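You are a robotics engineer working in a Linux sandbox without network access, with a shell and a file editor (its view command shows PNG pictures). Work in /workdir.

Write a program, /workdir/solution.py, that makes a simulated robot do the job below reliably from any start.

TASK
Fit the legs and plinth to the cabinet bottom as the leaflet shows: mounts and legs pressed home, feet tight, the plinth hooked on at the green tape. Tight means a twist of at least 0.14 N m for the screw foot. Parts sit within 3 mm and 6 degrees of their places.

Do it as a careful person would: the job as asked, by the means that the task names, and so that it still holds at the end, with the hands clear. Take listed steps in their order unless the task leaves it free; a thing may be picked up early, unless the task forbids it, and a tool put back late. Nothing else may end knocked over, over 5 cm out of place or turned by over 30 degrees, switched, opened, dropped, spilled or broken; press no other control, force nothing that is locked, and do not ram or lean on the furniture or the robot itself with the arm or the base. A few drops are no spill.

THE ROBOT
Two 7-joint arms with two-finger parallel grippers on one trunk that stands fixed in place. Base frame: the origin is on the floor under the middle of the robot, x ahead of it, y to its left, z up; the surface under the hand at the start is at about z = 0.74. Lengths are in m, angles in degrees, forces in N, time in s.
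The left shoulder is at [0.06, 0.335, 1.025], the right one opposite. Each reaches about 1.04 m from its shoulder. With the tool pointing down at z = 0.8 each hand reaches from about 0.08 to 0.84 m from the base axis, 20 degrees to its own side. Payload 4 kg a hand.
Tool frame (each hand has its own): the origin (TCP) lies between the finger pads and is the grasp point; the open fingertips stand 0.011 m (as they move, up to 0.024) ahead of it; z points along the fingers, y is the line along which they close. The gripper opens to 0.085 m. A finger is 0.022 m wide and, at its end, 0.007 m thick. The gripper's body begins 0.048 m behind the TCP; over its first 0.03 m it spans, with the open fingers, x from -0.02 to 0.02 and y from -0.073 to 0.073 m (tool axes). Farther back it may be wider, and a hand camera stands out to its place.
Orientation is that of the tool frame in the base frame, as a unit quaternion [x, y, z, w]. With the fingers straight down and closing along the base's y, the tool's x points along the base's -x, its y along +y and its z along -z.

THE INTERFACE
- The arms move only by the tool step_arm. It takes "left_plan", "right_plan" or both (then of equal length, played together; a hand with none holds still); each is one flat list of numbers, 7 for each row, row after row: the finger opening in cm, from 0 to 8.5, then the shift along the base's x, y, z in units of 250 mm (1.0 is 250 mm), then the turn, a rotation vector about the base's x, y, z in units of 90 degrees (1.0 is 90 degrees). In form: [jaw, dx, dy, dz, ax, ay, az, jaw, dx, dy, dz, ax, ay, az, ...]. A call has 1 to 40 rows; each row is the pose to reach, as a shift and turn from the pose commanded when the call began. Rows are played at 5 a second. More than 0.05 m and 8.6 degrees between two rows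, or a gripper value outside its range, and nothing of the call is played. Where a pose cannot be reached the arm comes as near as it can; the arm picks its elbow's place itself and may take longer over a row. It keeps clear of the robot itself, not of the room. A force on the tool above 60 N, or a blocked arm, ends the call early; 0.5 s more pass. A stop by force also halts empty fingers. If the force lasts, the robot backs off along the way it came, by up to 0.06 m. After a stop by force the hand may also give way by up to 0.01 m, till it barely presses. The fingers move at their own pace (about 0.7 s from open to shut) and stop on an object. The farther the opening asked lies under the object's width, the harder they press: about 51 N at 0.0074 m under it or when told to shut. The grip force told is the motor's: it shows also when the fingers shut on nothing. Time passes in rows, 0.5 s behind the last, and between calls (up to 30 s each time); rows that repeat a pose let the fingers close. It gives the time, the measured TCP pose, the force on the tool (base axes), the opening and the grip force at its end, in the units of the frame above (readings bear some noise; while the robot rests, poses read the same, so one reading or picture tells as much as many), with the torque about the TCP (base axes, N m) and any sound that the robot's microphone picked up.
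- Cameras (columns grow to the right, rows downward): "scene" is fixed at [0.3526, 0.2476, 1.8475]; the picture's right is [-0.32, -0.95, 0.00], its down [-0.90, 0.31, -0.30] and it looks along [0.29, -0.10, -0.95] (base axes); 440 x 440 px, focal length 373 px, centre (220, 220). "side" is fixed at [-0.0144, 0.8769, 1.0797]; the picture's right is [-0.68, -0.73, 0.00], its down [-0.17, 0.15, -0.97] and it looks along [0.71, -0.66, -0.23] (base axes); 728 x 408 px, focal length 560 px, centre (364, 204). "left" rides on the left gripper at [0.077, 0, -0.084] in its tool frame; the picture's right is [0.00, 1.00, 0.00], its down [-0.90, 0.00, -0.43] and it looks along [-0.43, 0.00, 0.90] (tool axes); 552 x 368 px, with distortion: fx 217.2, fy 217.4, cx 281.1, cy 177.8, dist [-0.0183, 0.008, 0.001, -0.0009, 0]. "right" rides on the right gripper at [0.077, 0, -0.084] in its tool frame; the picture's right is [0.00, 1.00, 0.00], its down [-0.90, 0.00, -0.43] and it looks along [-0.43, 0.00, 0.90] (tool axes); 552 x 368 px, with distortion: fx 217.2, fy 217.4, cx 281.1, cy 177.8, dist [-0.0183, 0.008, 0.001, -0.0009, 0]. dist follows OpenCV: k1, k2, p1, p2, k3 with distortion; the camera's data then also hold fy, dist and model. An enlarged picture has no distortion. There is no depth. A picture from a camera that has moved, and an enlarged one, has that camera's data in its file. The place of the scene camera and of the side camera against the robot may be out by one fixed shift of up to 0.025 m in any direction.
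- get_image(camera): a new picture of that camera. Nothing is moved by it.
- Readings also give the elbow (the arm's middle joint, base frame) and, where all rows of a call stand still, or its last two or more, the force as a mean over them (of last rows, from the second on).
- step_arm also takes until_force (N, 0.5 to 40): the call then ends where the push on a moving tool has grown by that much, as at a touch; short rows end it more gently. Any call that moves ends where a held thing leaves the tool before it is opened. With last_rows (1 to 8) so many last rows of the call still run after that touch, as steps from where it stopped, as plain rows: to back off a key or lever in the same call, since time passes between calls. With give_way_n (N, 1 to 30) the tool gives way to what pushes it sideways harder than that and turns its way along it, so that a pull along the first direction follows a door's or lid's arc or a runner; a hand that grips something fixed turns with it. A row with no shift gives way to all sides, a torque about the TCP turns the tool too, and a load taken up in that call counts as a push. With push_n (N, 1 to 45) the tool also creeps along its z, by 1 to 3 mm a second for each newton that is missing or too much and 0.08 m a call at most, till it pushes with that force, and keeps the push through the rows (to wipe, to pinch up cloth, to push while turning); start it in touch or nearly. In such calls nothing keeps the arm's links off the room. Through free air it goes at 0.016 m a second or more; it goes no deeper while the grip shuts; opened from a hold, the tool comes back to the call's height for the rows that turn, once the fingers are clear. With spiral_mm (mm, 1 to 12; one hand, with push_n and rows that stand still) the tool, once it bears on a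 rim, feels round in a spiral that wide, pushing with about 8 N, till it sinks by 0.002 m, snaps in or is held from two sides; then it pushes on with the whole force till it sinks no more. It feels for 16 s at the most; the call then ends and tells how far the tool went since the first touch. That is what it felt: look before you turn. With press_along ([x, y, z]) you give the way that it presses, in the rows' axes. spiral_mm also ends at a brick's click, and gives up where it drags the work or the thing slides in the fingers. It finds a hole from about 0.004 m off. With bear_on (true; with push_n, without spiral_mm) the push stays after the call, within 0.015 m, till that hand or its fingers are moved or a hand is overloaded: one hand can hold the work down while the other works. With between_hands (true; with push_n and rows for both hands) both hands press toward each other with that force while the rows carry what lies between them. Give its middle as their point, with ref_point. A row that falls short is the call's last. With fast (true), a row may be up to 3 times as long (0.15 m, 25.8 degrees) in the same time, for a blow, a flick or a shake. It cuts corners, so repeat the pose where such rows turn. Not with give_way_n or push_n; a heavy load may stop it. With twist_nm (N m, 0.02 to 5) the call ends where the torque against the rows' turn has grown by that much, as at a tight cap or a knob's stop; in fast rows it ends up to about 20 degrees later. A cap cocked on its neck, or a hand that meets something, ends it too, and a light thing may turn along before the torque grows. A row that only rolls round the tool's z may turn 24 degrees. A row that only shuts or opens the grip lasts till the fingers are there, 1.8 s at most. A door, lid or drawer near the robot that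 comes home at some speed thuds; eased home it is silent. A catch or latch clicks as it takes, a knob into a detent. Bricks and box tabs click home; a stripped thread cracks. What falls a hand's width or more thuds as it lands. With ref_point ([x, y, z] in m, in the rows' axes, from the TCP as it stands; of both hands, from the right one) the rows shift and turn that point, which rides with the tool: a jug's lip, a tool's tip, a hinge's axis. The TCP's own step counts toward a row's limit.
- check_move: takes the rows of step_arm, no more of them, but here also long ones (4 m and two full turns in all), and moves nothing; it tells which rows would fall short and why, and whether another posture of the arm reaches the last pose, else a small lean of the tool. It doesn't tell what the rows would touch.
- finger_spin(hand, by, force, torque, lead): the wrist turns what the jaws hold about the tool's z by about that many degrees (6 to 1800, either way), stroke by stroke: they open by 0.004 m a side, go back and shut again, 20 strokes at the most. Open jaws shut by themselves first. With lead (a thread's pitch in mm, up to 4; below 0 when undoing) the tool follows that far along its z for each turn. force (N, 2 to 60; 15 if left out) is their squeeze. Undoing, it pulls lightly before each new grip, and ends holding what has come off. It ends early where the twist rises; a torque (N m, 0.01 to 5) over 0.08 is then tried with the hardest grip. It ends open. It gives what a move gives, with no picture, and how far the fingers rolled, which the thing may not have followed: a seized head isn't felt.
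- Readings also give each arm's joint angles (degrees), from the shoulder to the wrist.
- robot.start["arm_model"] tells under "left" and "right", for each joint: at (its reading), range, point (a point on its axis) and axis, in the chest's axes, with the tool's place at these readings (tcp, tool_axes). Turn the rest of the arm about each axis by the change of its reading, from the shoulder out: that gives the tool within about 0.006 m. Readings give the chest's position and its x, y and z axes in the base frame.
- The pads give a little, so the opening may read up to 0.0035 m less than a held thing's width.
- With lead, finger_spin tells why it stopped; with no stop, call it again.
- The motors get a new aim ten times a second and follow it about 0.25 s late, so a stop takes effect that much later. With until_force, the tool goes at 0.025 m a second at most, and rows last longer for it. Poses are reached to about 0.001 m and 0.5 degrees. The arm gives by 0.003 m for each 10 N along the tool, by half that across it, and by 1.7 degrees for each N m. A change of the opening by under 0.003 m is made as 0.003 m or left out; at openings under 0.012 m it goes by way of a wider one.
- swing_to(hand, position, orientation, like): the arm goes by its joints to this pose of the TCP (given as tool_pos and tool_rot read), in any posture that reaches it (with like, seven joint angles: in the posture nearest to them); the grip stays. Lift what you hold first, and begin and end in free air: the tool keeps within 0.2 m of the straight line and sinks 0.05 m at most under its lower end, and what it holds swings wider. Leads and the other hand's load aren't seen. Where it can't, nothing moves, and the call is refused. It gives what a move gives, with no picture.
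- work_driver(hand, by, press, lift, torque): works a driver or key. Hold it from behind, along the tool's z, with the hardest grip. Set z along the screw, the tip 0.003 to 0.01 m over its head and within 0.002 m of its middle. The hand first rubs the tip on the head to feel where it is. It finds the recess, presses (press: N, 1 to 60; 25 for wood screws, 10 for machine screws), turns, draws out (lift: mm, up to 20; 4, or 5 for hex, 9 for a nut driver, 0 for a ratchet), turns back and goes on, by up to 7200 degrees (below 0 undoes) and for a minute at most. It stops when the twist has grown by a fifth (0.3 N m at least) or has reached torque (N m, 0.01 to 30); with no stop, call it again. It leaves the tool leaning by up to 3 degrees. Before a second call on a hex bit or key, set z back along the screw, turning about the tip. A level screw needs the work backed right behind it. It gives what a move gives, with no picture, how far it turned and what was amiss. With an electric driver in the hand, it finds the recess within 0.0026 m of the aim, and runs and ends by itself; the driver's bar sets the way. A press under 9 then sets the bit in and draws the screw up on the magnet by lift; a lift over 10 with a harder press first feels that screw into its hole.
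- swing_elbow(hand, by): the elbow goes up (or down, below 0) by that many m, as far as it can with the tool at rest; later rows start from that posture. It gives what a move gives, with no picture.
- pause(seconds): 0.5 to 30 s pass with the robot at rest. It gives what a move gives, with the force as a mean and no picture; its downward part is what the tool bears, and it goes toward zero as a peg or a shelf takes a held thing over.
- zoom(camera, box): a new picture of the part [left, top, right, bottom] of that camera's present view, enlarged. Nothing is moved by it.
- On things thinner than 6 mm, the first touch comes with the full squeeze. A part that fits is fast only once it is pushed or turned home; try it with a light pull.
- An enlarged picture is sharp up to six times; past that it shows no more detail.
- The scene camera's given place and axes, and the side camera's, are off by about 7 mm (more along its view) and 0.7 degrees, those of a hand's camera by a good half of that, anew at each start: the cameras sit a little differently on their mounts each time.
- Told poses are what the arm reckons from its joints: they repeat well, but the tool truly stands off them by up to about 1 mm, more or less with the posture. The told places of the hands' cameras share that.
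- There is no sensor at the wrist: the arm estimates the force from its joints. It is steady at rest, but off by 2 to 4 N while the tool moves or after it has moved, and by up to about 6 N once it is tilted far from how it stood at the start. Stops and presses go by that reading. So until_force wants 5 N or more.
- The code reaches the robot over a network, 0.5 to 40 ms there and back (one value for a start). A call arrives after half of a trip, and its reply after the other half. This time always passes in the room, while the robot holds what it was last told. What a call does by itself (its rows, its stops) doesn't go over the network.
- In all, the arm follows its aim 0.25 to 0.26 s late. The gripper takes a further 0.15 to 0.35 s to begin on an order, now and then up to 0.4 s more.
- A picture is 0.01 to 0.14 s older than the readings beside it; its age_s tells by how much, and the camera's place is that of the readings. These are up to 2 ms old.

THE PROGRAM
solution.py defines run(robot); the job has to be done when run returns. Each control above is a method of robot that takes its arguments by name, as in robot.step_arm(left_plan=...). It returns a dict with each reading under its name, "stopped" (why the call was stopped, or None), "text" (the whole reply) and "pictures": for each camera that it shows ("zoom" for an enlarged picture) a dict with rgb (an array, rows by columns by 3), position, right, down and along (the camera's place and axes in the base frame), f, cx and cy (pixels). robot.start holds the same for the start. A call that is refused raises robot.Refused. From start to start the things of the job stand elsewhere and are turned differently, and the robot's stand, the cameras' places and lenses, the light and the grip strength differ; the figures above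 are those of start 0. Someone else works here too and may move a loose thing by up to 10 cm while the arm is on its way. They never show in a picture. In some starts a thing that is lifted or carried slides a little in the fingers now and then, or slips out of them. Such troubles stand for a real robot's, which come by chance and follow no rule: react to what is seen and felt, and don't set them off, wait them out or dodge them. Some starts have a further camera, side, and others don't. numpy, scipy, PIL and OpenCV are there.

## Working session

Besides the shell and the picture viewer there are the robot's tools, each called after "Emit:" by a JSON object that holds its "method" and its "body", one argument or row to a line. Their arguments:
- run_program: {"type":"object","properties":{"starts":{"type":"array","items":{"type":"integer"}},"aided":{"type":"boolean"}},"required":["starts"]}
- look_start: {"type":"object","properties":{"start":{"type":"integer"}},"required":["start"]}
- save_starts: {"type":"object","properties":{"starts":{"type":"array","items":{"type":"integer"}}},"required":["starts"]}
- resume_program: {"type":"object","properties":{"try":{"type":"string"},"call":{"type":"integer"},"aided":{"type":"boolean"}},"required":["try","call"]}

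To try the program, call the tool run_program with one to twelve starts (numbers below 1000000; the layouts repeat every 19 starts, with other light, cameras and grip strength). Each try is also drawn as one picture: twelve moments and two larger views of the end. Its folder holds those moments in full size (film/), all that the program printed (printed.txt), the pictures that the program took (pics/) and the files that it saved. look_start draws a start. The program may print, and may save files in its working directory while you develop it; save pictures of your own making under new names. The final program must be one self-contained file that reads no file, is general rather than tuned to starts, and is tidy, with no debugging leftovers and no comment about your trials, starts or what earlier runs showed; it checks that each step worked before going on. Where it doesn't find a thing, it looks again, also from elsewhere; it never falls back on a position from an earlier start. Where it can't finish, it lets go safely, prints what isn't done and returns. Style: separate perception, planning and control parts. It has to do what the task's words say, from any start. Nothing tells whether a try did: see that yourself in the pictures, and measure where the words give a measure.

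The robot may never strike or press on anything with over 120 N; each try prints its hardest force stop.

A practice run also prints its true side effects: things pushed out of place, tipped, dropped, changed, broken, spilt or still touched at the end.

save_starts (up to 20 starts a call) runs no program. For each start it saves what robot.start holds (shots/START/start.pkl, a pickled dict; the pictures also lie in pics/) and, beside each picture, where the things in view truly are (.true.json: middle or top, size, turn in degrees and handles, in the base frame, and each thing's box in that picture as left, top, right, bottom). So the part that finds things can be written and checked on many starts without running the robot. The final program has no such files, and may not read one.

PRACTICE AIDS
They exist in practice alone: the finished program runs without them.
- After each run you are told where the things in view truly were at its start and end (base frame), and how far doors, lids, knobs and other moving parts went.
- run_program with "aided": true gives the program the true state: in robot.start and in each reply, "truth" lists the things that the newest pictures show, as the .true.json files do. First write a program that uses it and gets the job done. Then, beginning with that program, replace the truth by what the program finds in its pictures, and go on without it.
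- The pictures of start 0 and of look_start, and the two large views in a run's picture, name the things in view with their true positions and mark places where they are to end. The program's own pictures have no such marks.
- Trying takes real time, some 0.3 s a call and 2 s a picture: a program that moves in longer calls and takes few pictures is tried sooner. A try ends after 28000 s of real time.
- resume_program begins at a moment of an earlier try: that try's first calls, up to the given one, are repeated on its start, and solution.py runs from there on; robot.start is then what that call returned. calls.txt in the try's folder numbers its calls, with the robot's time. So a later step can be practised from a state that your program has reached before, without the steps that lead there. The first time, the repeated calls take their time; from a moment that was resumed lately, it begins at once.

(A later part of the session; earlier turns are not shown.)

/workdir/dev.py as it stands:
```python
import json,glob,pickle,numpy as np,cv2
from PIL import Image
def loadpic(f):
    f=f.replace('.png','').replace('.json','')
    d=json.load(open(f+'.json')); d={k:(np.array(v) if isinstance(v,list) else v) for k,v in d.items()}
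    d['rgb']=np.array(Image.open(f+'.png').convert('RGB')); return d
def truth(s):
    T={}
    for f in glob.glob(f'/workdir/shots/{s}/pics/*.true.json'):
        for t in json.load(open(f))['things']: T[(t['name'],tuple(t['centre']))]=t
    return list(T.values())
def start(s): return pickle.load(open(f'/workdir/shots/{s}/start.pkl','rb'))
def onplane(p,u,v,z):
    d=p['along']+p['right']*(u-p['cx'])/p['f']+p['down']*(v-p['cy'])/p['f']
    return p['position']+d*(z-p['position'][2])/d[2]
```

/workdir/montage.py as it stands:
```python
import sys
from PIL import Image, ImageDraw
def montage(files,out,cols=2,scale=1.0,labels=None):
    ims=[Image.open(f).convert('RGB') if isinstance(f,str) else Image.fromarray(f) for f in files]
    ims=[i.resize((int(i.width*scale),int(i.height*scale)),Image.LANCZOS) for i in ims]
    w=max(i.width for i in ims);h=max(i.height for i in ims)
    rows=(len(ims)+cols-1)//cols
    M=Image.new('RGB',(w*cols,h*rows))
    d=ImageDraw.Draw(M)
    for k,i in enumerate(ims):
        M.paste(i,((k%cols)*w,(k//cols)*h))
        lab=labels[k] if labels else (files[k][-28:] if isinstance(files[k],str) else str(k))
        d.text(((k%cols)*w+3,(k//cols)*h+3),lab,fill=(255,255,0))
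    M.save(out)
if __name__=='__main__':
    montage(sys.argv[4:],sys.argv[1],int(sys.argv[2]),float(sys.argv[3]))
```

```bash
cd /workdir && cat src/45_planner.py
```

```text
DOWN = turn(Y, 180)
JAW_PLAYS = (0.016, 0.008)
STANDOFF = 0.07
GREATEST_LEAN = 76
REGRASP_COST = 1.5
STROKE_STEP = 7.5


def leaning(azimuth, lean, roll=0):
    """Tool rotation that leans off straight down toward an azimuth; with no roll the camera is on top."""
    return turn(UP, azimuth) @ turn(Y, -lean) @ turn(UP, 180 + roll) @ DOWN


def backed(tool, distance):
    return tool @ frame(-distance * UP)


def clearance(tools, spheres, solids):
    """For each tool pose, the least gap (at most 0.05) between spheres riding on it and the solids."""
    least = np.full(len(tools), 0.05)
    if not len(tools):
        return least
    centres, radii = apply(tools, spheres[:, :3]), spheres[:, 3]
    low, high = centres.min(axis=0) - radii[:, None] - 0.05, centres.max(axis=0) + radii[:, None] + 0.05
    for solid, pose in solids:
        corners = apply(pose, solid.vertices)
        near = np.all((high > corners.min(axis=0)) & (low < corners.max(axis=0)), axis=1)
        if near.any():
            gaps = solid.distance((centres[:, near] - pose[:3, 3]) @ pose[:3, :3]) - radii[near]
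            least = np.minimum(least, gaps.min(axis=1))
    return least


def skin_spheres(kind, pose=np.eye(4)):
    return np.column_stack([apply(pose, kind.skin), np.zeros(len(kind.skin))])


@functools.lru_cache(maxsize=None)
def grasps(kind):
    """The ways to pinch a part: tool poses in its frame, its width in each, and how poor each hold is."""
    found = []
    for hold in kind.holds:
        tip, spheres = fingertip(hold.width), hand_spheres(hold.width + min(JAW_PLAYS))
        links = [[x, side * (hold.width / 2 - 0.002), tip - 0.047] for x in (-0.02, -0.01, 0, 0.01, 0.02) for side in (-1, 1)]
        line = np.array([[hold.centre, 0, z] for z in np.arange(hold.heights[0] + 0.0005, hold.heights[1], 0.001)])
        bites = (0.004, 0.008, 0.0115, 0.018) + ((0.0015,) if kind is LEG else ())
        for spin, pitch, station, bite in itertools.product(hold.spins, range(-180, 180, 15), hold.stations, bites):
            rotation = turn(UP, spin) @ turn(Y, pitch) @ DOWN
            tool = frame([hold.centre, 0, station] - (tip - bite) * rotation[:, 2], rotation)
            x, _, z = apply(inverse(tool), line).T
            contact = 0.001 * np.sum(ramp(np.minimum(0.011 - abs(x), np.minimum(tip - z, z - tip + 0.0375)), 0, 0.006))
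            eye = apply(tool, CAMERA_IN_TOOL[:3, 3])
            clear = (kind.distance(apply(tool, spheres[:, :3])) - spheres[:, 3]).min() > 0.0025
            if contact > 0.004 and clear and kind.distance(apply(tool, links)).min() > 0:
                cost = 1.5 * max(1 - contact / min(0.025, np.ptp(hold.heights)), 0) + 0.003 * abs(wrapped(2 * spin) % 180)
                if kind is LEG:
                    cost += 3 * abs(station - kind.middle[2]) + 1.5 * ramp(np.linalg.norm(eye[:2]), 0.07, 0.03)
                found.append((tool, hold.width, cost + 2 * (bite < 0.002)))
    return tuple(np.array(column) for column in zip(*found))


def jaw_play(bench, tools, width):
    """For each pose, how much wider than a part the fingers can open over the table and panel; 0 if not at all."""
    play = np.zeros(len(tools))
    for amount in sorted(JAW_PLAYS):
        spheres = np.vstack([hand_spheres(width + amount), hand_spheres(width)[:2]])
        play[clearance(tools, spheres, bench.surfaces()) > 0.1 * amount] = amount
    return play


def crowding(bench, tools, width, without):
    """Cost of the hand standing at each pose and of leaving it backward; infinite where it would touch."""
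    lean = angle_between(tools[:, :3, 2], -UP)
    able = np.nonzero(lean < GREATEST_LEAN)[0]
    play = jaw_play(bench, tools[able], width)
    able, play = able[play > 0], play[play > 0]
    spheres, things = hand_spheres(width + max(JAW_PLAYS)), bench.things(without)
    gaps = np.min([clearance(backed(tools[able], back), spheres, things) for back in (0, 0.025, 0.05)], axis=0)
    cost = np.full(len(tools), np.inf)
    cost[able] = np.where(gaps > 0.001, 2 * ramp(gaps, 0.014, 0) ** 2 + 0.7 * (play < max(JAW_PLAYS)), np.inf)
    return cost + 0.4 * (lean / 45) ** 2 + 1.5 * ramp(lean, 50, 75)


def reaching(arm, tools, rise, cost):
    """The given costs plus the arm's strain at each pose, above it and behind it."""
    able = np.nonzero(np.isfinite(cost))[0]
    total = np.full(len(tools), np.inf)
    if len(able):
        ways = (tools[able], shifted(tools[able], rise * UP), backed(tools[able], STANDOFF))
        total[able] = cost[able] + np.max([arm.strain(poses) for poses in ways], axis=0)
    return total


def grasp_table(bench, arms, part, pose, rise=0.06, fine=False):
    """For each arm and grasp of a part at a pose: the least cost, and the tool pose that has it."""
    own, widths, poorness = grasps(part.kind)
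    spins = frame(rotation=turn(UP, np.arange(0, 360, 5))) if fine and part.kind.round else part.kind.symmetries
    tools = pose @ spins @ own[:, None]
    cost = np.empty(tools.shape[:2])
    for width in np.unique(widths):
        chosen = tools[widths == width]
        cost[widths == width] = crowding(bench, chosen.reshape(-1, 4, 4), width, part).reshape(chosen.shape[:2])
    costs = np.array([reaching(arm, tools.reshape(-1, 4, 4), rise, cost.ravel()).reshape(cost.shape) for arm in arms])
    return costs.min(axis=2) + poorness / 2, tools[np.arange(len(own)), costs.argmin(axis=2)]


def staging_poses(bench, part):
    """Free places on the panel where a part can be put down, to be taken up anew."""
    kind, poses = part.kind, []
    upright = kind is not LEG and (part.pose @ kind.symmetries)[:, 2, 2].max() > 0.7
    rests = kind.rests[:1] if upright else [turn(X, 45)] if kind is CLIP else kind.rests
    for (x, y), rest in itertools.product(((-0.07, 0), (0, -0.06), (0, 0.06)), rests):
        for yaw in [0] if kind.round and abs(rest[2, 2]) > 0.99 else range(0, 360, 45):
            pose = kind.resting(turn(UP, yaw) @ rest, apply(bench.panel, [x, y, 0]))
            if clearance(pose[None], skin_spheres(kind), bench.things(part))[0] > 0.015:
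                poses.append(pose)
    return poses if kind is not PLINTH else []


def settled(kind, pose):
    """The pose in which a part ends that is let go on a level surface: a tilted clip falls flat."""
    if kind is not CLIP or abs(pose[2, 2]) > 0.9:
        return pose
    spot = np.append(apply(pose, kind.middle)[:2], apply(pose, kind.vertices)[:, 2].min())
    return kind.resting(turn(UP, heading(pose[:3, 0])), spot)


@dataclass
class Move:
    """One hand takes a part at the tool pose pick and brings it to the pose destination."""
    cost: float
    arm: int
    pick: np.ndarray
    width: float
    destination: np.ndarray
    final: bool


def rank_parts(bench, arms, kind, goal):
    """The loose parts of a kind, those that are easiest to bring to the goal first."""
    def effort(part):
        start = grasp_table(bench, arms, part, part.pose)[0]
        end = grasp_table(bench, arms, part, goal, ENTRY[kind] + 0.03)[0]
        return bench.doubted(part), min((start + end).min(), start.min() + 3 * REGRASP_COST)

    return sorted((part for part in bench.loose if part.kind is kind), key=effort)


def plan_move(bench, arms, part, goal, direct=False):
    """The next move that brings a part toward its goal, by way of up to two places where it is taken anew."""
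    start, picks = grasp_table(bench, arms, part, part.pose, fine=True)
    end = grasp_table(bench, arms, part, goal, 0 if direct else ENTRY[part.kind] + 0.03)[0]
    routes = [(start + end, goal)]
    stages = [] if direct or (start + end).min() < 2 * REGRASP_COST else staging_poses(bench, part)
    if stages:
        tables = np.array([grasp_table(bench, arms, part, stage)[0] for stage in stages])
        retakes = np.array([table if settled(part.kind, stage) is stage else grasp_table(bench, arms, part, settled(part.kind, stage))[0]
                            for stage, table in zip(stages, tables)])
        onward = (retakes + end).min(axis=(1, 2))
        between = (retakes[:, None] + tables).min(axis=(2, 3))
        onward = np.minimum(onward, (between + REGRASP_COST + onward).min(axis=1))
        routes += [(start + table + REGRASP_COST + rest, stage) for table, rest, stage in zip(tables, onward, stages)]
    costs, destination = min(routes, key=lambda route: route[0].min())
    arm, grasp = np.unravel_index(costs.argmin(), costs.shape)
    if not np.isfinite(costs.min()):
        raise Trouble(f"there is no way to take the {part.kind.name} to its place")
    return Move(costs.min(), arm, picks[arm, grasp], grasps(part.kind)[1][grasp], destination, destination is goal)


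def plan_release(bench, arm, load, goal, rise):
    """(cost, tool pose) with which the hand best brings its load to the goal."""
    tools = goal @ load.kind.symmetries @ inverse(load.grasp)
    costs = reaching(arm, tools, rise, crowding(bench, tools, load.width, None))
    return costs.min(), tools[costs.argmin()]


def camera_on(point, rotations, distance, upward):
    """Tool poses that show a point from a distance, above the picture's middle by the slope upward."""
    cameras = rotations @ CAMERA_IN_TOOL[:3, :3]
    return frame(point - distance * cameras @ unit([0, -upward, 1]), cameras) @ inverse(CAMERA_IN_TOOL)


def plan_looks(bench, arms, point, distance, across=UP * 0):
    """(arm, tool pose) for looks at a point from clearly different sides, the best first.

    Rays are kept steep and, if a direction across is given, square to it.
    """
    rotations = np.array([leaning(azimuth, lean, roll) for azimuth in range(-120, 121, 20)
                          for lean in (0, 15, 30, 45, 60) for roll in (0, 90, 180, 270)])
    tools = camera_on(point, rotations, distance, 0.15)
    rays = unit(point - apply(tools, CAMERA_IN_TOOL[:3, 3]))
    cost = (angle_between(rays, -UP) / 50) ** 2 + 5 * (rays @ across) ** 2
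    cost[clearance(tools, hand_spheres(0.085), bench.things() + bench.surfaces()) < 0.025] = np.inf
    costs = np.array([reaching(arm, tools, 0.02, cost) + 0.5 * abs(point[1] - arm.shoulder[1]) for arm in arms])
    while np.isfinite(costs.min()):
        arm, index = np.unravel_index(costs.argmin(), costs.shape)
        yield arm, tools[index]
        costs[:, angle_between(rays, rays[index]) < 28] = np.inf


def plan_calibration(bench, arm):
    """Tool poses that show the panel's holes from several sides, and poses that show the fingertips against it."""
    target = apply(bench.panel, [-0.05, 0.09 * arm.outward - 0.03, 0])
    azimuth = heading(target - arm.shoulder)
    rotations = np.array([leaning(azimuth, lean, roll * arm.outward) for lean, roll in ((20, 180), (10, -90), (10, 0), (10, 90))])
    far = camera_on(target, rotations, 0.34, 0.25)
    far[:, 2, 3] = np.maximum(far[:, 2, 3], bench.panel[2, 3] + 0.19)
    rotations = np.array([leaning(azimuth * share, lean, roll) for share in (0, 1) for lean in (0, 15, 30) for roll in (0, 180)])
    near = camera_on(apply(bench.panel, [-0.02, 0.06 * arm.outward, 0]), rotations, 0.24, -0.24)
    return far[np.isfinite(arm.strain(far))], near[np.argsort(arm.strain(near))[:3]]


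def search_spots(bench, eye):
    """Spots on the table to look at for parts, first those that the plinth hides from an eye."""
    spots = []
    for plinth in (part for part in bench.loose if part.kind is PLINTH):
        away = -np.sign(apply(inverse(plinth.pose), eye)[1])
        spots += list(apply(plinth.pose, [[x, 0.07 * away, 0] for x in (0.06, -0.06)]))
    grid = [[x, y, PANEL.low[2]] for y in (-0.33, -0.55, 0, 0.33, 0.55) for x in (-0.12, 0.12)]
    return spots + list(apply(bench.panel, grid))


def plan_hover(bench, arm, load, tool, target, hole):
    """A pose near above the tool pose from which the camera sees the target points past the fingers and the load."""
    entry = ENTRY[load.kind]
    tools = shifted(tool, [[x, y, entry + z] for x, y, _ in [(0, 0, 0), *circle(0.03, 0, 8), *circle(0.055, 0, 8)]
                           for z in (0.03, 0.055)])
    eye, marks = CAMERA_IN_TOOL[:3, 3], apply(inverse(tools), target)
    rays = eye + np.linspace(0.15, 0.95, 40)[:, None, None, None] * (marks - eye)
    fingers = hand_spheres(load.width)
    fingers = fingers[fingers[:, 0] < 0.03]
    gaps = np.minimum((np.linalg.norm(rays[..., None, :] - fingers[:, :3], axis=-1) - fingers[:, 3]).min(axis=-1),
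                      load.kind.distance(apply(inverse(load.grasp), rays)))
    for solid, pose in bench.things(but_hole=hole):
        gaps = np.minimum(gaps, solid.distance(apply(inverse(pose) @ tools, rays)))
    local = apply(inverse(CAMERA_IN_TOOL), marks)
    shown = (gaps.min(axis=0) > 0.003) & np.all(abs(local[..., :2]) < local[..., 2:] * [1.1, 0.72], axis=-1)
    cost = 6 * (1 - shown.mean(axis=1)) + 5 * np.linalg.norm(tools[:, :3, 3] - tool[:3, 3], axis=1)
    spheres = np.vstack([hand_spheres(load.width), skin_spheres(load.kind, load.grasp)])
    cost += 4 * ramp(clearance(tools, spheres, bench.things() + bench.surfaces()), 0.02, 0.005) ** 2
    return tools[(cost + np.minimum(arm.strain(tools), 20)).argmin()]


def plan_press(arms, top, opening, solids, shift=0 * UP):
    """(arm, tool pose) in which the fingertips rest on a point from above, clear of the solids there and after a shift."""
    rotations = np.array([leaning(azimuth, lean, roll) for azimuth in range(-60, 61, 20)
                          for lean in (0, 10, 20, 30, 40, 50) for roll in (0, 180)])
    corners = -0.006 * np.clip(10 * rotations[:, 2:, 0], -1, 1) * rotations[:, :, 0]
    tools = backed(frame(top + 0.005 * UP - corners, rotations), fingertip(opening) - 0.005)
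    gaps = np.minimum(*(clearance(poses, hand_spheres(opening), solids) for poses in (tools, shifted(tools, shift))))
    cost = np.where(gaps > 0.004, (angle_between(tools[:, :3, 2], -UP) / 30) ** 2, np.inf)
    costs = np.array([reaching(arm, tools, 0.04, cost) + arm.strain(shifted(tools, shift)) for arm in arms])
    if not np.isfinite(costs.min()):
        raise Trouble("the part cannot be reached to press on it")
    arm, index = np.unravel_index(costs.argmin(), costs.shape)
    return arm, tools[index]


def plan_drag(bench, part):
    """The shift that brings a part farthest from its neighbours and nearer to the arms; None if it is hemmed in."""
    shifts, ground = circle(0.045, 0, 16), ground_under(part.middle, bench.panel)
    solids = bench.things(part) + [(PANEL, bench.panel)] * int(ground < bench.panel[2, 3])
    gaps = [clearance(shifted(part.pose, share * shifts), skin_spheres(part.kind), solids) for share in (0, 0.3, 0.6, 1)]
    ends = part.middle + shifts
    free = (np.min(gaps, axis=0) > np.maximum(np.minimum(gaps[0], 0.005) - 0.002, -0.006)) & bench.table.holds(ends, 0.05)
    free &= [ground_under(end, bench.panel) == ground for end in ends]
    gain = gaps[-1] - 0.4 * np.linalg.norm(ends[:, :2] - [0.6, 0], axis=1)
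    return shifts[free][gain[free].argmax()] if free.any() else None


def plan_strokes(bench, arms, hole):
    """(arm, tool poses) of clockwise strokes about the upright through the disc of a foot, the best first."""
    plans, centre = [], apply(bench.part_at(FOOT, hole).pose, FOOT.holds[0].stations[0] * UP)
    for (index, arm), lean in itertools.product(enumerate(arms), (0, 12, 24, 36)):
        rotations = np.array([leaning(heading(centre - arm.shoulder) + angle, lean) for angle in np.arange(90, -91, -STROKE_STEP)])
        tools = backed(frame(centre, rotations), 0.008)
        gaps = clearance(tools, hand_spheres(0.075), bench.things(but_hole=hole))
        costs = reaching(arm, tools, 0.03, np.where(gaps > 0.005, 0.4 * (lean / 45) ** 2, np.inf))
        for rows in (16, 12, 8, 5):
            worst = np.lib.stride_tricks.sliding_window_view(costs, rows + 1).max(axis=1)
            plans.append((worst.min() + 16 / rows, index, tools[worst.argmin():worst.argmin() + rows + 1]))
    return [plan[1:] for plan in sorted(plans, key=lambda plan: plan[0]) if np.isfinite(plan[0])]


def along(waypoints, step, angle=8):
    """Poses along the straight ways between waypoints, no farther apart than a step and an angle."""
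    poses = []
    for start, end in zip(waypoints, waypoints[1:]):
        count = np.max(np.divide(offset(start, end), (step, angle)))
        if count > 1e-6 or end is waypoints[-1]:
            poses.extend(blend(start, end, np.linspace(0, 1, int(count) + 2)[1:]))
    return np.array(poses)


def plan_paths(bench, arm, joints, start, end, onward, spheres):
    """Lists of waypoints from one tool pose to another, the lowest first.

    They keep the spheres clear, and the arm can follow them and the onward poses from its present joint angles.
    """
    solids = bench.things() + bench.surfaces()
    ends = np.array([start, end])
    end_gaps = clearance(ends, spheres, solids) - 0.003
    fractions = np.linspace(0, 1, 7)
    courses = [blend(start, end, fractions)]
    for posture in itertools.islice(arm.ranked_postures(end, joints), 1):
        arc = np.array([start, *(arm.chain(joints + share * (posture - joints))[0] for share in fractions[1:-1]), end])
        arc[:, 2, 3] = courses[0][:, 2, 3]
        courses.insert(0 if offset(start, end)[0] > 0.4 else 1, arc)
    low, failures = min(start[2, 3], end[2, 3]), [0] * len(courses)
    detours = sorted(itertools.product((0, 0.04, 0.08, 0.12, 0.16, 0.22, 0.3), (0, 0.1, 0.2)), key=sum)
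    for widest, (rise, pull), (index, course) in itertools.product((0.025, 0.008), detours, enumerate(courses)):
        if failures[index] > 12:
            continue
        middle = shifted(course, np.outer(np.maximum(low + rise - course[:, 2, 3], 0), UP)
                         - np.outer(pull * np.sin(np.pi * fractions), X))
        poses = along([start, *middle, end], 0.015, 5)
        away = poses[:, None, :3, 3] - ends[:, :3, 3]
        margin = np.minimum(widest, (end_gaps + 6 * widest * np.linalg.norm(away[..., :2], axis=2)).min(axis=1))
        if np.all(clearance(poses, spheres, solids) >= margin):
            if arm.follow(joints, [start, *middle, end, *onward]) is None:
                failures[index] += 1
            else:
                yield [*middle, end]


def plan_aloft(arm, pose):
    """Upright tool poses high over the near table edge, where the arm can change its posture, the nearest first."""
    place = arm.shoulder + turn(UP, np.clip(heading(pose[:3, 3] - arm.shoulder), -40, 40)) @ [0.48, 0, 0.055]
    poses = frame(place, turn(UP, np.array([0, 60, -60, 120, -120])) @ alignment(pose[:3, 2], -UP) @ pose[:3, :3])
    return poses[arm.strain(poses) < 1]


def plan_descents(bench, arm, joints, end, onward, spheres):
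    """(pose aloft, joint angles there, waypoints from there) of ways down to a pose, and onward from it."""
    for posture in arm.ranked_postures(end, joints):
        if arm.follow(posture, [end, *onward, end]) is not None:
            for aloft in plan_aloft(arm, end)[:2]:
                for path in itertools.islice(plan_paths(bench, arm, posture, end, aloft, (), spheres), 1):
                    yield aloft, arm.follow(posture, [end, *path]), [*path[-2::-1], end]
```

```bash
cd /workdir && ls runs/029_start81/ | grep -E "v08[4-9]" ; python3 montage.py view/a.jpg 3 1.0 runs/029_start81/v0842_survey.jpg runs/029_start81/v0858_tumbled*.jpg runs/029_start81/v0867_refind.jpg runs/029_start81/v0896_refind.jpg; cat src/30_finding.py
```

```text
v0842_survey.jpg
v0858_tumbled0.jpg
v0858_tumbled1.jpg
v0858_tumbled2.jpg
v0867_refind.jpg
v0887_tumbled0.jpg
v0887_tumbled1.jpg
v0887_tumbled2.jpg
v0896_refind.jpg
COLOUR = {MOUNT: greyness, LEG: greyness, FOOT: greyness, CLIP: blueness}
EDGE = {MOUNT: grey_edge, LEG: grey_edge, FOOT: grey_edge, CLIP: blue_edge, PLINTH: bright_edge}


def stitch(pictures, scale):
    """One large picture from a whole view (the first) and enlarged parts of it, with their exposure evened out."""
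    whole = pictures[0]
    height, width = np.shape(whole["rgb"])[:2]
    large = dict(whole, f=whole["f"] * scale, cx=whole["cx"] * scale, cy=whole["cy"] * scale)
    canvas = None
    for picture in pictures:
        ratio = large["f"] / picture["f"]
        shift = [large[key] - 0.5 - ratio * (picture[key] - 0.5) for key in ("cx", "cy")]
        source = np.dstack([picture["rgb"], np.ones(np.shape(picture["rgb"])[:2])]).astype(np.float32)
        layer = cv2.warpAffine(source, np.column_stack([ratio * np.eye(2), shift]), (width * scale, height * scale))
        inside = layer[..., 3] > 0.3
        colours = layer[inside][:, :3] / layer[inside][:, 3:]
        if canvas is None:
            canvas = layer[..., :3].copy()
        canvas[inside] = colours * canvas[inside].mean(axis=0, dtype=float) / colours.mean(axis=0, dtype=float)
    return dict(large, rgb=canvas)


def hide_parts(view, parts, border=0.002):
    for part in parts:
        view.hide([solid.vertices for solid in part.kind.solids], part.pose, border)


def screens(part, view, target):
    """Whether a part stands between the camera and a target part."""
    rays = view.eye + np.linspace(0, 1, 60)[:, None, None] * (apply(target.pose, target.kind.skin) - view.eye)
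    rays = rays[:, target.kind.distance(apply(inverse(target.pose), rays)).min(axis=0) > -0.004]
    return part.kind.distance(apply(inverse(part.pose), rays)).min() < 0.004


def hide_others(view, parts, target, border):
    """Rule out the parts that screen a target or could be mistaken for it."""
    hide_parts(view, [part for part in parts if EDGE[part.kind] is EDGE[target.kind] or screens(part, view, target)], border)


def disc(radius):
    return cv2.getStructuringElement(cv2.MORPH_ELLIPSE, (2 * int(radius) + 1,) * 2)


def patches(mask, opening, least_area):
    """Outlines of the patches of a mask that are wider than twice the opening and large enough (pixels)."""
    mask = cv2.morphologyEx(mask.astype(np.uint8), cv2.MORPH_OPEN, disc(opening))
    contours = cv2.findContours(mask, cv2.RETR_EXTERNAL, cv2.CHAIN_APPROX_SIMPLE)[0]
    return [contour[:, 0] for contour in contours if cv2.contourArea(contour) > least_area]


def rectangle(view, patch, z):
    """(pose with x along its longer side, length, width) of the least rectangle round a patch at height z."""
    corners = cv2.boxPoints(cv2.minAreaRect(view.on_level(patch, z)[:, :2].astype(np.float32)))
    across, along = sorted([corners[1] - corners[0], corners[2] - corners[1]], key=np.linalg.norm)
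    return frame([*corners.mean(axis=0), z], turn(UP, heading(along))), np.linalg.norm(along), np.linalg.norm(across)


def is_green(colour):
    return (colour[..., 1] > 1.25 * colour[..., 0]) & (colour[..., 1] > 1.1 * colour[..., 2])


def tape_share(view, panel):
    """How much of the strip between the two front holes of a panel at this pose is green."""
    strip = [[x, HOLES[0][1] + y, 0] for x in np.linspace(-0.045, 0.045, 19) for y in np.linspace(-0.02, 0.02, 9)]
    return np.mean(is_green(view.sample(view.colours, view.project(apply(panel, strip)))))


def find_panel(view, z, known=()):
    """Pose of the panel's top at height z, with the green tape on its -y side. Known poses are tried as well."""
    whiteness, scale = cv2.blur(view.colours.min(axis=2), (3, 3)), view.scale_on(z)
    white, starts = np.percentile(whiteness, 98.5), list(known)
    tape = cv2.dilate((is_green(view.colours) & (view.colours[..., 1] > 0.55 * white)).astype(np.uint8), disc(0.006 * scale))
    for share in (0.6, 0.7, 0.8, 0.88, 0.95):
        for patch in patches((whiteness > share * white) | tape, 0.008 * scale, 0.04 * scale ** 2):
            pose, length, width = rectangle(view, patch, z)
            if np.allclose([width, length], 2 * PANEL.high[:2], rtol=0.1):
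                starts += [pose @ frame(rotation=turn(UP, angle)) for angle in (90, -90)]
    fits = [fit_outline([view], [PANEL_TOP], bright_edge, pose, [0.01, 0.01, 0.01, 0, 0, 3], 0.012)
            for pose in starts if tape_share(view, pose) > 0.05]
    best = max(fits, key=lambda fit: fit.support, default=None)
    if best is None or best.support < 0.5:
        raise Trouble("the panel is not seen")
    return frame(view.on_level(view.project(best.pose[:3, 3]), z), best.pose[:3, :3])


def panel_white(view, panel):
    return np.median(view.sample(view.colours, view.project(apply(panel, circle(0.1, 0)))))


def find_table(view, panel):
    """The table top that the panel lies on, as far as the arms can reach: it ends where a line shows hardly any of it."""
    top, ticks, limits = panel[2, 3] + PANEL.low[2], [np.arange(*span, 0.004) for span in WORK_AREA.span], []
    pixels = view.project(np.stack(np.meshgrid(*ticks, top, indexing="ij"), axis=-1)[:, :, 0])
    colours, shown = view.sample(view.colours, pixels), view.contains(pixels)
    wood = shown & (warmth(colours) > 0.3) & (colours[..., 0] > 1.08 * colours[..., 1])
    red = colours[..., 0] / np.median(colours[wood][:, 0])
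    covered = wood & (red > 0.72) | shown & (red > 0.95)
    for axis, places in enumerate(ticks):
        beyond = places[covered.sum(axis=1 - axis) < 0.07 * shown.sum(axis=1 - axis)]
        limits.append((max([places[0], *beyond[beyond < panel[axis, 3]]]), min([places[-1], *beyond[beyond > panel[axis, 3]]])))
    return Level(limits, top)


def ground_under(point, panel):
    """Height of the panel or the table under a point."""
    on_panel = np.all(abs(apply(inverse(panel), point)[:2]) < PANEL.high[:2])
    return panel[2, 3] + (0 if on_panel else PANEL.low[2])


def headings(kind, rest):
    """The turns about the upright in which a part lying in this way looks different."""
    if kind.round and abs(rest[2, 2]) > 0.99:
        return [0]
    return {LEG: range(0, 180, 12), CLIP: range(0, 360, 15)}.get(kind, range(0, 360, 30))


def match(view, kind, pose, offsets=np.zeros(2)):
    """How well the picture suits a part at a pose, shifted by pixels: (its colour within, its edge round it)."""
    points, normals = outline(view, kind.pieces, pose, 60)
    pixels, gap = view.project(apply(pose, points)) + offsets, 0.0025 * view.pixels_per_metre(pose[:3, 3]) * normals
    inside, outside, shown = view.sample(view.colours, pixels - gap), view.sample(view.colours, pixels + gap), view.shows(pixels)
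    colour = COLOUR[kind](inside)
    edge = np.maximum(colour * (1 - 0.7 * COLOUR[kind](outside)), EDGE[kind](inside, outside))
    return np.where(shown, colour, 1).mean(axis=-1), np.where(shown, edge, 0.4).mean(axis=-1)


def guesses(view, seed, kind, rest, panel):
    """(score, pose) of the part lying in one way over the seed pixel, for each heading, best first."""
    spot = view.on_level(seed, panel[2, 3])
    spot[2] = ground_under(spot, panel)
    steps = np.linspace(-1, 1, 25) * view.pixels_per_metre(spot) * (0.048 if kind is LEG else 0.03)
    grid, found = np.stack(np.meshgrid(steps, steps), axis=-1).reshape(-1, 1, 2), []
    for yaw in headings(kind, rest):
        pose = kind.resting(turn(UP, yaw) @ rest, spot)
        centre = apply(pose, np.vstack(kind.pieces).mean(axis=0))
        pose = shifted(pose, view.on_level(seed, centre[2]) - centre)
        points, normals = outline(view, kind.pieces, pose, 60)
        offsets = grid[np.mean(np.sum((view.project(apply(pose, points)) + grid - seed) * normals, axis=2) > 0, axis=1) > 0.75]
        if len(offsets):
            scores = match(view, kind, pose, offsets)[1]
            moved = view.on_level(seed + offsets[scores.argmax(), 0], centre[2]) - view.on_level(seed, centre[2])
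            found.append((scores.max(), shifted(pose, moved)))
    return sorted(found, key=lambda guess: -guess[0])


def fit_resting(views, kind, pose, reach):
    """Fit a part that lies on a level surface: it may be shifted and turned about the upright."""
    return fit_outline(views, kind.pieces, EDGE[kind], pose, [0.01, 0.01, 0.002 if kind is MOUNT else 0.0005, 0, 0, 10], reach)


def looks_plain(view, centre):
    """Whether the brightness is even round a point, as on a foot's disc and not on a mount's rim and hollow."""
    pixels = view.project(centre + np.vstack([circle(radius, 0) for radius in np.linspace(0.004, 0.018, 6)]))
    shown = view.shows(pixels)
    if shown.sum() < 30:
        return True
    values, basis = view.sample(view.colours, pixels).mean(axis=1)[shown], np.column_stack([pixels, shown])[shown]
    rest = values - basis @ np.linalg.lstsq(basis, values, rcond=None)[0]
    return np.mean(abs(rest)) < 0.032 * np.median(values)


def identify(view, seed, choices, panel):
    """The part that best explains the picture at the seed pixel, or None. choices: (kind, rest) pairs."""
    tries = [(score, kind, pose) for kind, rest in choices
             for score, pose in guesses(view, seed, kind, rest, panel)[:2]]
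    top = max((score for score, _, _ in tries), default=0)
    best, best_score = None, 0.6
    for score, kind, pose in tries:
        if score < max(0.4, 0.75 * top):
            continue
        fit = fit_resting([view], kind, pose, 0.006)
        score = fit.support * min(1, fit.seen / (0.75 if kind is LEG else 0.45)) * (1.05 if fit.pose[2, 2] > 0.99 else 1)
        if kind in (MOUNT, FOOT) and fit.pose[2, 2] > 0.8:
            score *= 1 if looks_plain(view, apply(fit.pose, kind.middle + 0.008 * UP)) == (kind is FOOT) else 0.65
        if score > best_score:
            best, best_score = Part(kind, fit.pose, score + 0.2 * fit.seen), score
    return best


def find_parts(view, area, choices, panel):
    """All parts of one colour in an area of the picture; each is then hidden in the view."""
    likeness, scale = COLOUR[choices[0][0]](view.colours), view.scale_on(panel[2, 3])
    mask = cv2.morphologyEx((likeness > 0.5).astype(np.uint8), cv2.MORPH_CLOSE, disc(0.002 * scale)) & area
    if choices[0][0] is CLIP:
        mask = cv2.morphologyEx(mask, cv2.MORPH_CLOSE, disc(0.018 * scale))
    depth = cv2.distanceTransform(mask & (view.hidden == 0), cv2.DIST_L2, 3) / scale
    depth[depth > 0.045] = 0
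    found = []
    for _ in range(40):
        row, column = np.unravel_index(depth.argmax(), depth.shape)
        if depth[row, column] < (0.009 if choices[0][0].round else 0.005):
            break
        part = identify(view, np.array([column, row], float), choices, panel)
        cv2.circle(depth, (int(column), int(row)), int(max(0.025, 1.5 * depth[row, column]) * scale), 0, -1)
        if part:
            found.append(part)
            hide_parts(view, [part], 0)
            depth[view.hidden > 0] = 0
    return found


def find_rack(view, mounts):
    """Pose of the top of the rack, from its row of mounts and empty holes; None if there is none."""
    places = np.array([mount.pose[:3, 3] for mount in mounts]).reshape(-1, 3)
    yaws, best, best_score = np.arange(0, 360, 1.0), None, 0.5
    for place, first in itertools.product(places, (0, 1)):
        holes = place + (np.arange(4) - first)[:, None] * RACK_PITCH * turn(UP, yaws)[:, None, :, 0]
        hole, wood = (view.sample(view.colours, view.project(holes[:, :, None] + circle(radius, 0, 12)))[..., 0]
                      for radius in (0.003, 0.015))
        nearest = np.linalg.norm((holes[:, :, None] - places)[..., :2], axis=-1).min(axis=-1)
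        scores = np.minimum(hole.mean(axis=-1) / (np.percentile(wood, 25, axis=-1) + 1), nearest / 0.015)
        scores = np.where(scores.max(axis=1) < 0.75, scores.mean(axis=1), 1)
        if scores.min() < best_score:
            best_score = scores.min()
            best = frame(holes[scores.argmin()].mean(axis=0), turn(UP, yaws[scores.argmin()]))
    return best


def find_plinth(view, area, panel):
    """The plinth in its stand, from its bright top edge; its hooks face the panel. None if not seen."""
    scale, white = view.scale_on(panel[2, 3]), panel_white(view, panel)
    bottom = panel[2, 3] + PANEL.low[2] - PLINTH_STAND.low[2]
    bright = (view.colours[..., 0] > 0.85 * white) & (view.colours[..., 2] > 0.68 * white) & (view.hidden == 0)
    best = None
    for patch in patches(bright & (cv2.dilate(area, disc(0.08 * scale)) > 0), 0.003 * scale, 0.002 * scale ** 2):
        top, length, _ = rectangle(view, patch, bottom + BOARD.high[2])
        if 0.2 < length < 0.33:
            fit = fit_resting([view], PLINTH, shifted(top, -BOARD.high[2] * UP), 0.02)
            if fit.support > (best.support if best else 0.6):
                facing = (panel[:3, 3] - fit.pose[:3, 3]) @ fit.pose[:3, 1] > 0
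                best = Part(PLINTH, fit.pose @ frame(rotation=turn(UP, 0 if facing else 180)), fit.support)
    return best


def find_leaflet(view, panel):
    """Pose of the leaflet, which leans back on its stand, from the lower edge of its pale face; None if not seen."""
    scale, table = view.scale_on(panel[2, 3]), panel[2, 3] + PANEL.low[2]
    pale = (abs(warmth(view.colours)) < 0.33) & (view.colours.mean(axis=2) > 0.45 * panel_white(view, panel))
    pale = cv2.morphologyEx(pale.astype(np.uint8), cv2.MORPH_CLOSE, disc(0.003 * scale))
    pale &= view.over(WORK_AREA) & (1 - cv2.dilate(view.cover([PANEL.vertices], panel), disc(0.006 * scale)))
    fits = []
    for patch in patches(pale, 0.003 * scale, 0.03 * scale ** 2):
        points = view.on_level(patch, table)[:, :2].astype(np.float32)
        corners = cv2.approxPolyDP(points[hull_of(points)], 0.01, True)[:, 0]
        left, right = max(zip(corners, np.roll(corners, -1, axis=0)), key=lambda edge: edge[0][1] - edge[1][1])
        across = unit(left - right) * LEAFLET.high[1]
        for middle in (left - across, right + across):
            pose = frame([*middle, table], turn(UP, heading(across) - 90) @ turn(Y, LEAFLET_LEAN))
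            fits.append(fit_outline([view], [LEAFLET_FACE], bright_edge, pose, [0.01, 0.01, 0.01, 0, 0, 3], 0.02))
    best = max(fits, key=lambda fit: fit.support, default=None)
    return best.pose if best and best.support > 0.3 else None


def seam_clarity(view, pose):
    """How far a dark ring stands out of the noise where the thread of a leg at this pose would end."""
    radius, length = LEG.solids[0].radius, LEG.solids[0].top
    depths = np.arange(0.005, 0.034, 0.0001)
    rim = turn(UP, heading(apply(inverse(pose), view.eye)) + np.linspace(-65, 65, 60)) @ (radius * X)
    pixels = view.project(apply(pose, rim[:, None] + (length - depths)[:, None] * UP))
    usable = view.shows(pixels).all(axis=1)
    if usable.sum() < 20:
        return 0.0
    values = np.log(view.sample(view.colours, pixels[usable]).mean(axis=2) + 5).mean(axis=0)
    dips = gaussian_filter1d(values, 10) - gaussian_filter1d(values, 1.5)
    near = abs(depths - THREAD_LENGTH) < 0.002
    return dips[near].max() / (dips[~near][10:-10].std() + 3e-4)


def reversed_leg(pose):
    return pose @ turned(np.eye(4), turn(X, 180), LEG.middle)


def refind(view, part, panel):
    """The part as it lies at or close by its known place, turned as little as may be; None if it is not there."""
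    kind = part.kind
    fit = fit_resting([view], kind, part.pose, 0.008)
    if kind is PLINTH:
        return Part(kind, fit.pose, fit.support) if fit.support > 0.6 and fit.seen > 0.15 else None
    rests = [rest for rest in kind.rests if abs(angle_between(rest[:, 2], UP) - angle_between(part.pose[:3, 2], UP)) < 35]
    found = identify(view, view.project(part.middle), [(kind, rest) for rest in rests or kind.rests], panel)
    unmoved = Part(kind, fit.pose, fit.support + 0.2 * fit.seen)
    if fit.support > 0.4 and fit.seen > 0.3 and match(view, kind, fit.pose)[0] > 0.7:
        found = found if found and found.support > unmoved.support + 0.05 else unmoved
    if found and kind.round:
        axis = found.pose[:3, 2] * (np.sign(found.pose[:3, 2] @ part.pose[:3, 2]) if kind is LEG else 1)
        rotation = alignment(part.pose[:3, 2], axis) @ part.pose[:3, :3]
        found.pose = frame(found.middle - rotation @ kind.middle, rotation)
    return found


def find_tumbled(views, part, panel):
    """The part as it lies near its known place in any attitude, from views of several sides; None if none suits them."""
    kind, table = part.kind, panel[2, 3] + PANEL.low[2]
    attitudes = tilts(*range(0, 181, 20)) if kind.round else [tilt @ turn(X, roll) for tilt in tilts(-30, 0, 30)
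                                                              for roll in (0, 45, 90, 135)]
    starts = [shifted(pose, lift * unit(view.eye - part.middle)) for view in views[:2] for attitude in attitudes
              for _, pose in guesses(view, view.project(part.middle), kind, attitude, panel)[:3] for lift in (-0.012, 0, 0.012)]
    starts.sort(key=lambda pose: -sum(match(view, kind, pose)[1] for view in views))
    fits = [fit_outline(views, kind.pieces, EDGE[kind], pose, [0.01] * 3 + [15] * 3, 0.01) for pose in starts[:16]]
    fits = [fit for fit in fits if fit.support > 0.6 and fit.seen > 0.4 and apply(fit.pose, kind.vertices)[:, 2].min() > table - 0.005]
    return max((Part(kind, fit.pose, fit.support + 0.2 * fit.seen) for fit in fits), key=lambda found: found.support, default=None)


def find_seated(view, kind, seat):
    """The pose of a part on its seat or a little above it, a clip's in any turn; None if it is not seen there."""
    if kind is PLINTH:
        starts, spread = [np.eye(4)], [0.005, 0.003, 0.003, 0, 0, 2]
    elif kind is CLIP:
        starts, spread = frame(rotation=turn(UP, np.arange(0, 360, 20))), [0.001, 0.001, 0.001, 0, 0, 10]
        view.hidden[cv2.dilate(blueness(view.colours), disc(4)) > 0.5] = 0
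    else:
        starts, spread = frame([0 * UP, 0.009 * UP]), [0.001, 0.001, 0.004, 0, 0, 0]
    best = max((fit_outline([view], kind.pieces, EDGE[kind], seat @ start, spread, 0.008) for start in starts),
               key=lambda fit: (fit.support - 0.3) * fit.seen)
    telling = view.shows(view.project(apply(best.pose, SLOT_CORNERS))).all() if kind is CLIP else best.seen > 0.25
    if best.support < 0.55 or not telling:
        return None
    return frame([*(best.pose if kind is PLINTH else seat)[:2, 3], max(best.pose[2, 3], seat[2, 3])], best.pose[:3, :3])


def find_held(view, kind, grasp):
    """A held part's pose in the tool frame, where it is believed to be or has slid to; None if it is not seen."""
    tool, best, needed = view.told @ inverse(CAMERA_IN_TOOL), None, 0.55
    downward = -UP + tool[2, 1] * tool[:3, 1]
    slides = [(0, 0), (-15, 0), (15, 0), (-35, 0), (35, 0)] + [(0, drop) for drop in (0.02, 0.04, 0.06) if kind is LEG]
    edge_test = dark_edge if EDGE[kind] is grey_edge else EDGE[kind]
    for pitch, drop, play, reach in [(0, 0, 0.05, 0.003)] + [(*slide, 6, 0.015) for slide in slides]:
        start = shifted(tool @ turned(grasp, turn(Y, pitch), 0.01 * UP), drop * downward)
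        spread = [0.004, 0.0005, 0.004, 0.2, play, 3 if kind is CLIP else 0.2]
        fit = fit_outline([view], kind.pieces, edge_test, start, spread, reach, tool[:3, :3])
        if fit.seen > 0.1 and fit.support > needed:
            best = fit
        needed = max(needed, fit.support + 0.1, 0.68)
        if best and best.support > 0.85:
            break
    return inverse(tool) @ best.pose if best else None
```

View /workdir/view/a.jpg

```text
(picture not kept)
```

```bash
cd /workdir && cat src/25_outline.py; cat t_refind.py; cat t_common.py
```

```text
def ramp(value, low, high):
    return np.clip((value - low) / (high - low), 0, 1)


def warmth(colour):
    return np.log((colour[..., 0] + 6) / (colour[..., 2] + 6))


def greyness(colour):
    """How much a colour is that of the dark grey parts, from 0 to 1."""
    green = np.log((colour[..., 1] + 6) / (colour[..., ::2].mean(axis=-1) + 6))
    return (ramp(warmth(colour), 0.42, 0.2) * ramp(warmth(colour), -0.55, -0.38)
            * ramp(colour.mean(axis=-1), 175, 145) * ramp(green, 0.22, 0.12))


def blueness(colour):
    return ramp(warmth(colour), -0.25, -0.5)


def grey_edge(inside, outside):
    """How much two colours are those of a grey part and of the warmer wood or the whiter panel behind it."""
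    warmer, light = warmth(outside) - warmth(inside), outside.mean(axis=-1)
    whiter = ramp(light + 250 * warmer, 90, 125) * ramp(light / (inside.mean(axis=-1) + 6) + 2 * warmer, 1.3, 1.7)
    return greyness(inside) * np.maximum(ramp(warmer, 0.12, 0.35), whiter)


def dark_edge(inside, outside):
    """Like grey_edge, for a part that may also be seen against the dim room."""
    dark = ramp(inside.mean(axis=-1), 90, 60) * ramp(inside[..., 0] - inside[..., 2], 22, 12)
    return np.maximum(grey_edge(inside, outside), 0.6 * dark * ramp(outside.mean(axis=-1) / (inside.mean(axis=-1) + 6), 1.1, 1.5))


def blue_edge(inside, outside):
    return ramp(warmth(inside), -0.1, -0.35) * ramp(warmth(outside) - warmth(inside), 0.15, 0.45) * (1 - blueness(outside))


def bright_edge(inside, outside):
    return ramp(inside[..., 2], 100, 150) * ramp(inside[..., 2] / (outside[..., 2] + 6), 1.1, 1.35)


def outline(view, pieces, pose, count=140):
    """Points on the silhouette of convex pieces (own frame), with outward normals in the picture."""
    hulls = []
    for vertices in pieces:
        pixels = view.project(apply(pose, vertices))
        order = hull_of(pixels)
        step = np.roll(pixels[order], -1, axis=0) - pixels[order]
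        hulls.append((vertices[order], pixels[order], step, unit(step[:, ::-1] * [1, -1])))
    spacing = sum(np.linalg.norm(hull[2], axis=1).sum() for hull in hulls) / count
    points, normals = [], []
    for index, (corners, _, step, normal) in enumerate(hulls):
        lengths = np.concatenate([[0], np.cumsum(np.linalg.norm(step, axis=1))])
        stations = np.interp(np.arange(spacing / 2, lengths[-1], spacing), lengths, np.arange(len(lengths)))
        side = np.minimum(stations.astype(int), len(step) - 1)
        own = corners[side] + (stations - side)[:, None] * (np.roll(corners, -1, axis=0) - corners)[side]
        pixels, free = view.project(apply(pose, own)), np.ones(len(own), bool)
        for other, (_, starts, _, outward) in enumerate(hulls):
            if other != index:
                free &= (pixels @ outward.T - np.sum(starts * outward, axis=1)).max(axis=1) > 1.0
        points.append(own[free])
        normals.append(normal[side][free])
    return np.vstack(points), np.vstack(normals)


def find_edges(view, pixels, normals, reach, edge_test):
    """For each pixel, how far along its normal the best edge lies, and how clear that edge is."""
    offsets = np.arange(-reach - 5, reach + 6)
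    profile = view.sample(view.colours, pixels[:, None] + offsets[:, None] * normals[:, None])
    inside = (profile[:, :-10] + profile[:, 1:-9] + profile[:, 2:-8]) / 3
    outside = (profile[:, 10:] + profile[:, 9:-1] + profile[:, 8:-2]) / 3
    change = np.linalg.norm(profile[:, 7:-3] - profile[:, 3:-7], axis=2)
    clarity = edge_test(inside, outside) * ramp(change, 3, 18)
    best = np.argmax(clarity * np.sqrt(change) * (1 - 0.5 * (offsets[5:-5] / reach) ** 2), axis=1)
    rows = np.arange(len(pixels))
    window = profile[rows[:, None], best[:, None] + np.arange(1, 10)]
    slope = np.einsum("nkc,nc->nk", np.diff(window, axis=1), unit(outside[rows, best] - inside[rows, best]))
    weight = np.maximum(slope - 0.25 * slope.max(axis=1, keepdims=True), 0) + 1e-9
    return offsets[5:-5][best] + weight @ np.arange(-3.5, 4) / weight.sum(axis=1), clarity[rows, best]


@dataclass
class Fit:
    pose: np.ndarray
    support: float
    seen: float


def fit_outline(views, pieces, edge_test, pose, spread, reach, axes=np.eye(3)):
    """Move a shape until its silhouette lies on the edges in the pictures.

    spread tells how far the pose may be off: three shifts and three turns (degrees) in the
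    given axes, about the shape's middle. Edges are first sought within reach (metres).
    support is the share of the unhidden outline that lies on an edge, seen the unhidden share.
    """
    spread = np.concatenate([spread[:3], np.radians(spread[3:])]) + 1e-6
    basis = np.kron(np.eye(2), axes)
    stiffness = basis @ np.diag(1 / spread ** 2) @ basis.T
    middle = np.vstack(pieces).mean(axis=0)
    travelled, support, seen = np.zeros(6), 0.0, 0.0
    for share in (1, 1, 0.6, 0.6, 0.35, 0.35, 0.2, 0.1, 0.05):
        normal_matrix, pull = stiffness.copy(), -stiffness @ travelled
        centre, tally = apply(pose, middle), np.zeros(3)
        for view in views:
            own, normals = outline(view, pieces, pose)
            points, scale = apply(pose, own), view.pixels_per_metre(centre)
            pixels = view.project(points)
            usable = view.shows(pixels)
            tally += [0, usable.sum(), len(usable)]
            if usable.sum() < 5:
                continue
            points, pixels, normals = points[usable], pixels[usable], normals[usable]
            span = int(np.clip(share * reach * scale, 3, 70))
            offsets, clarity = find_edges(view, pixels, normals, span, edge_test)
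            gradient = np.column_stack([np.sum((view.project(points + 1e-5 * axis) - pixels) * normals, axis=1) / 1e-5
                                        for axis in np.eye(3)])
            jacobian = np.hstack([gradient, np.cross(points - centre, gradient)])
            weights = clarity / (1 + (offsets / (0.35 * span)) ** 2) ** (1 if share > 0.5 else 2) / (1 + 0.05 * span) ** 2
            normal_matrix += jacobian.T @ (jacobian * weights[:, None])
            pull += jacobian.T @ (weights * offsets)
            tally[0] += np.sum((clarity > 0.25) & (abs(offsets) < max(1.5, 0.0006 * scale)))
        step = np.linalg.solve(normal_matrix, pull)
        travelled += step
        pose = shifted(turned(pose, nudge(step)[:3, :3], centre), step[:3])
        support, seen = tally[0] / max(tally[1], 1), tally[1] / max(tally[2], 1)
    return Fit(pose, support, seen)


def fingertip_landmarks(view, opening):
    """The two fingertips as landmarks for calibrate; the picture must show them against the panel."""
    tool = view.told @ inverse(CAMERA_IN_TOOL)
    pose = tool
    for reach, border in ((0.012, 0.0), (0.002, 0.0005)):
        view.hidden[:] = 0
        view.hide(linkage_pieces(opening), pose, border)
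        fit = fit_outline([view], pad_pieces(opening), grey_edge, pose, [0.006] * 3 + [0.3] * 3, reach)
        pose = fit.pose
    if fit.support < 0.7:
        return []
    tips = np.array([[0, side * opening / 2, fingertip(opening) - 0.005] for side in (-1, 1)])
    return list(zip(apply(inverse(CAMERA_IN_TOOL), tips), apply(inverse(view.pose) @ pose, tips)))
from t_plan import *
def err(kind,pose,T):
    T=[t for t in T if KIND.get(t['name']) is kind]
    c=apply(pose,kind.middle+{CLIP:[0.0098,0,0],PLINTH:[0,0.005,0]}.get(kind,[0,0,0]))
    if not T: return 99,0
    t=min(T,key=lambda t:np.linalg.norm(np.array(t['centre'])-c))
    return np.linalg.norm((c-t['centre'])[:2])*1e3, abs(angle_between(pose[:3,2],UP)-t['tilt'])
if __name__=='__main__':
  n=0; E=[]; t0=time.time()
  for f in sorted(sum([glob.glob(f'runs/{r}*/k*_refind.pkl') for r in sys.argv[1:]],[])):
    v,d=kview(f); k=K[d['kind']]; p=Part(k,d['believed']); r=refind(v,p,d['panel']); n+=1
    e0=err(k,p.pose,d['truth']); e=err(k,r.pose,d['truth']) if r else None
    if e: E.append(e[0])
    if e is None or e[0]>3 or e[1]>5: print(f[5:],k.name,'believed',np.round(e0,1),'found',e and (np.round(e,1),round(r.support,2)))
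  print(n,np.percentile(E,[50,90,99]),time.time()-t0)
from lib import *
from dev import *
from montage import montage
import time,sys,os
np.set_printoptions(precision=2,suppress=True,linewidth=200)
K={k.name:k for k in KINDS}
def draw(v,pieces,pose,im=None,col=(255,0,0),count=200):
    if im is None: im=np.clip(v.colours,0,255).astype(np.uint8).copy(); im[v.hidden>0,1]=np.maximum(im[v.hidden>0,1],70)
    for p in np.clip(v.project(apply(pose,outline(v,pieces,pose,count)[0])),-9,9999): cv2.circle(im,(int(round(p[0])),int(round(p[1]))),0,col,-1)
    return im
def kview(f):
    d=pickle.load(open(f,'rb')); v=View.__new__(View)
    v.colours=d['rgb'].astype(np.float32); v.height,v.width=v.colours.shape[:2]
    v.hidden=np.unpackbits(d['hidden'])[:v.height*v.width].reshape(v.height,v.width).copy()
    v.pose,v.told,v.focal,v.centre=d['pose'],d['told'],d['focal'],d['centre']
    return v,d
def bench_of(s):
    b=Bench(s['panel']); b.fitted={(K[k],h):v for (k,h),v in s['fitted'].items()}; b.loose=[Part(K[k],p) for k,p in s['loose']]
    b.rack,b.stand,b.leaflet=s['rack'],s['stand'],s.get('leaflet')
    return b
```

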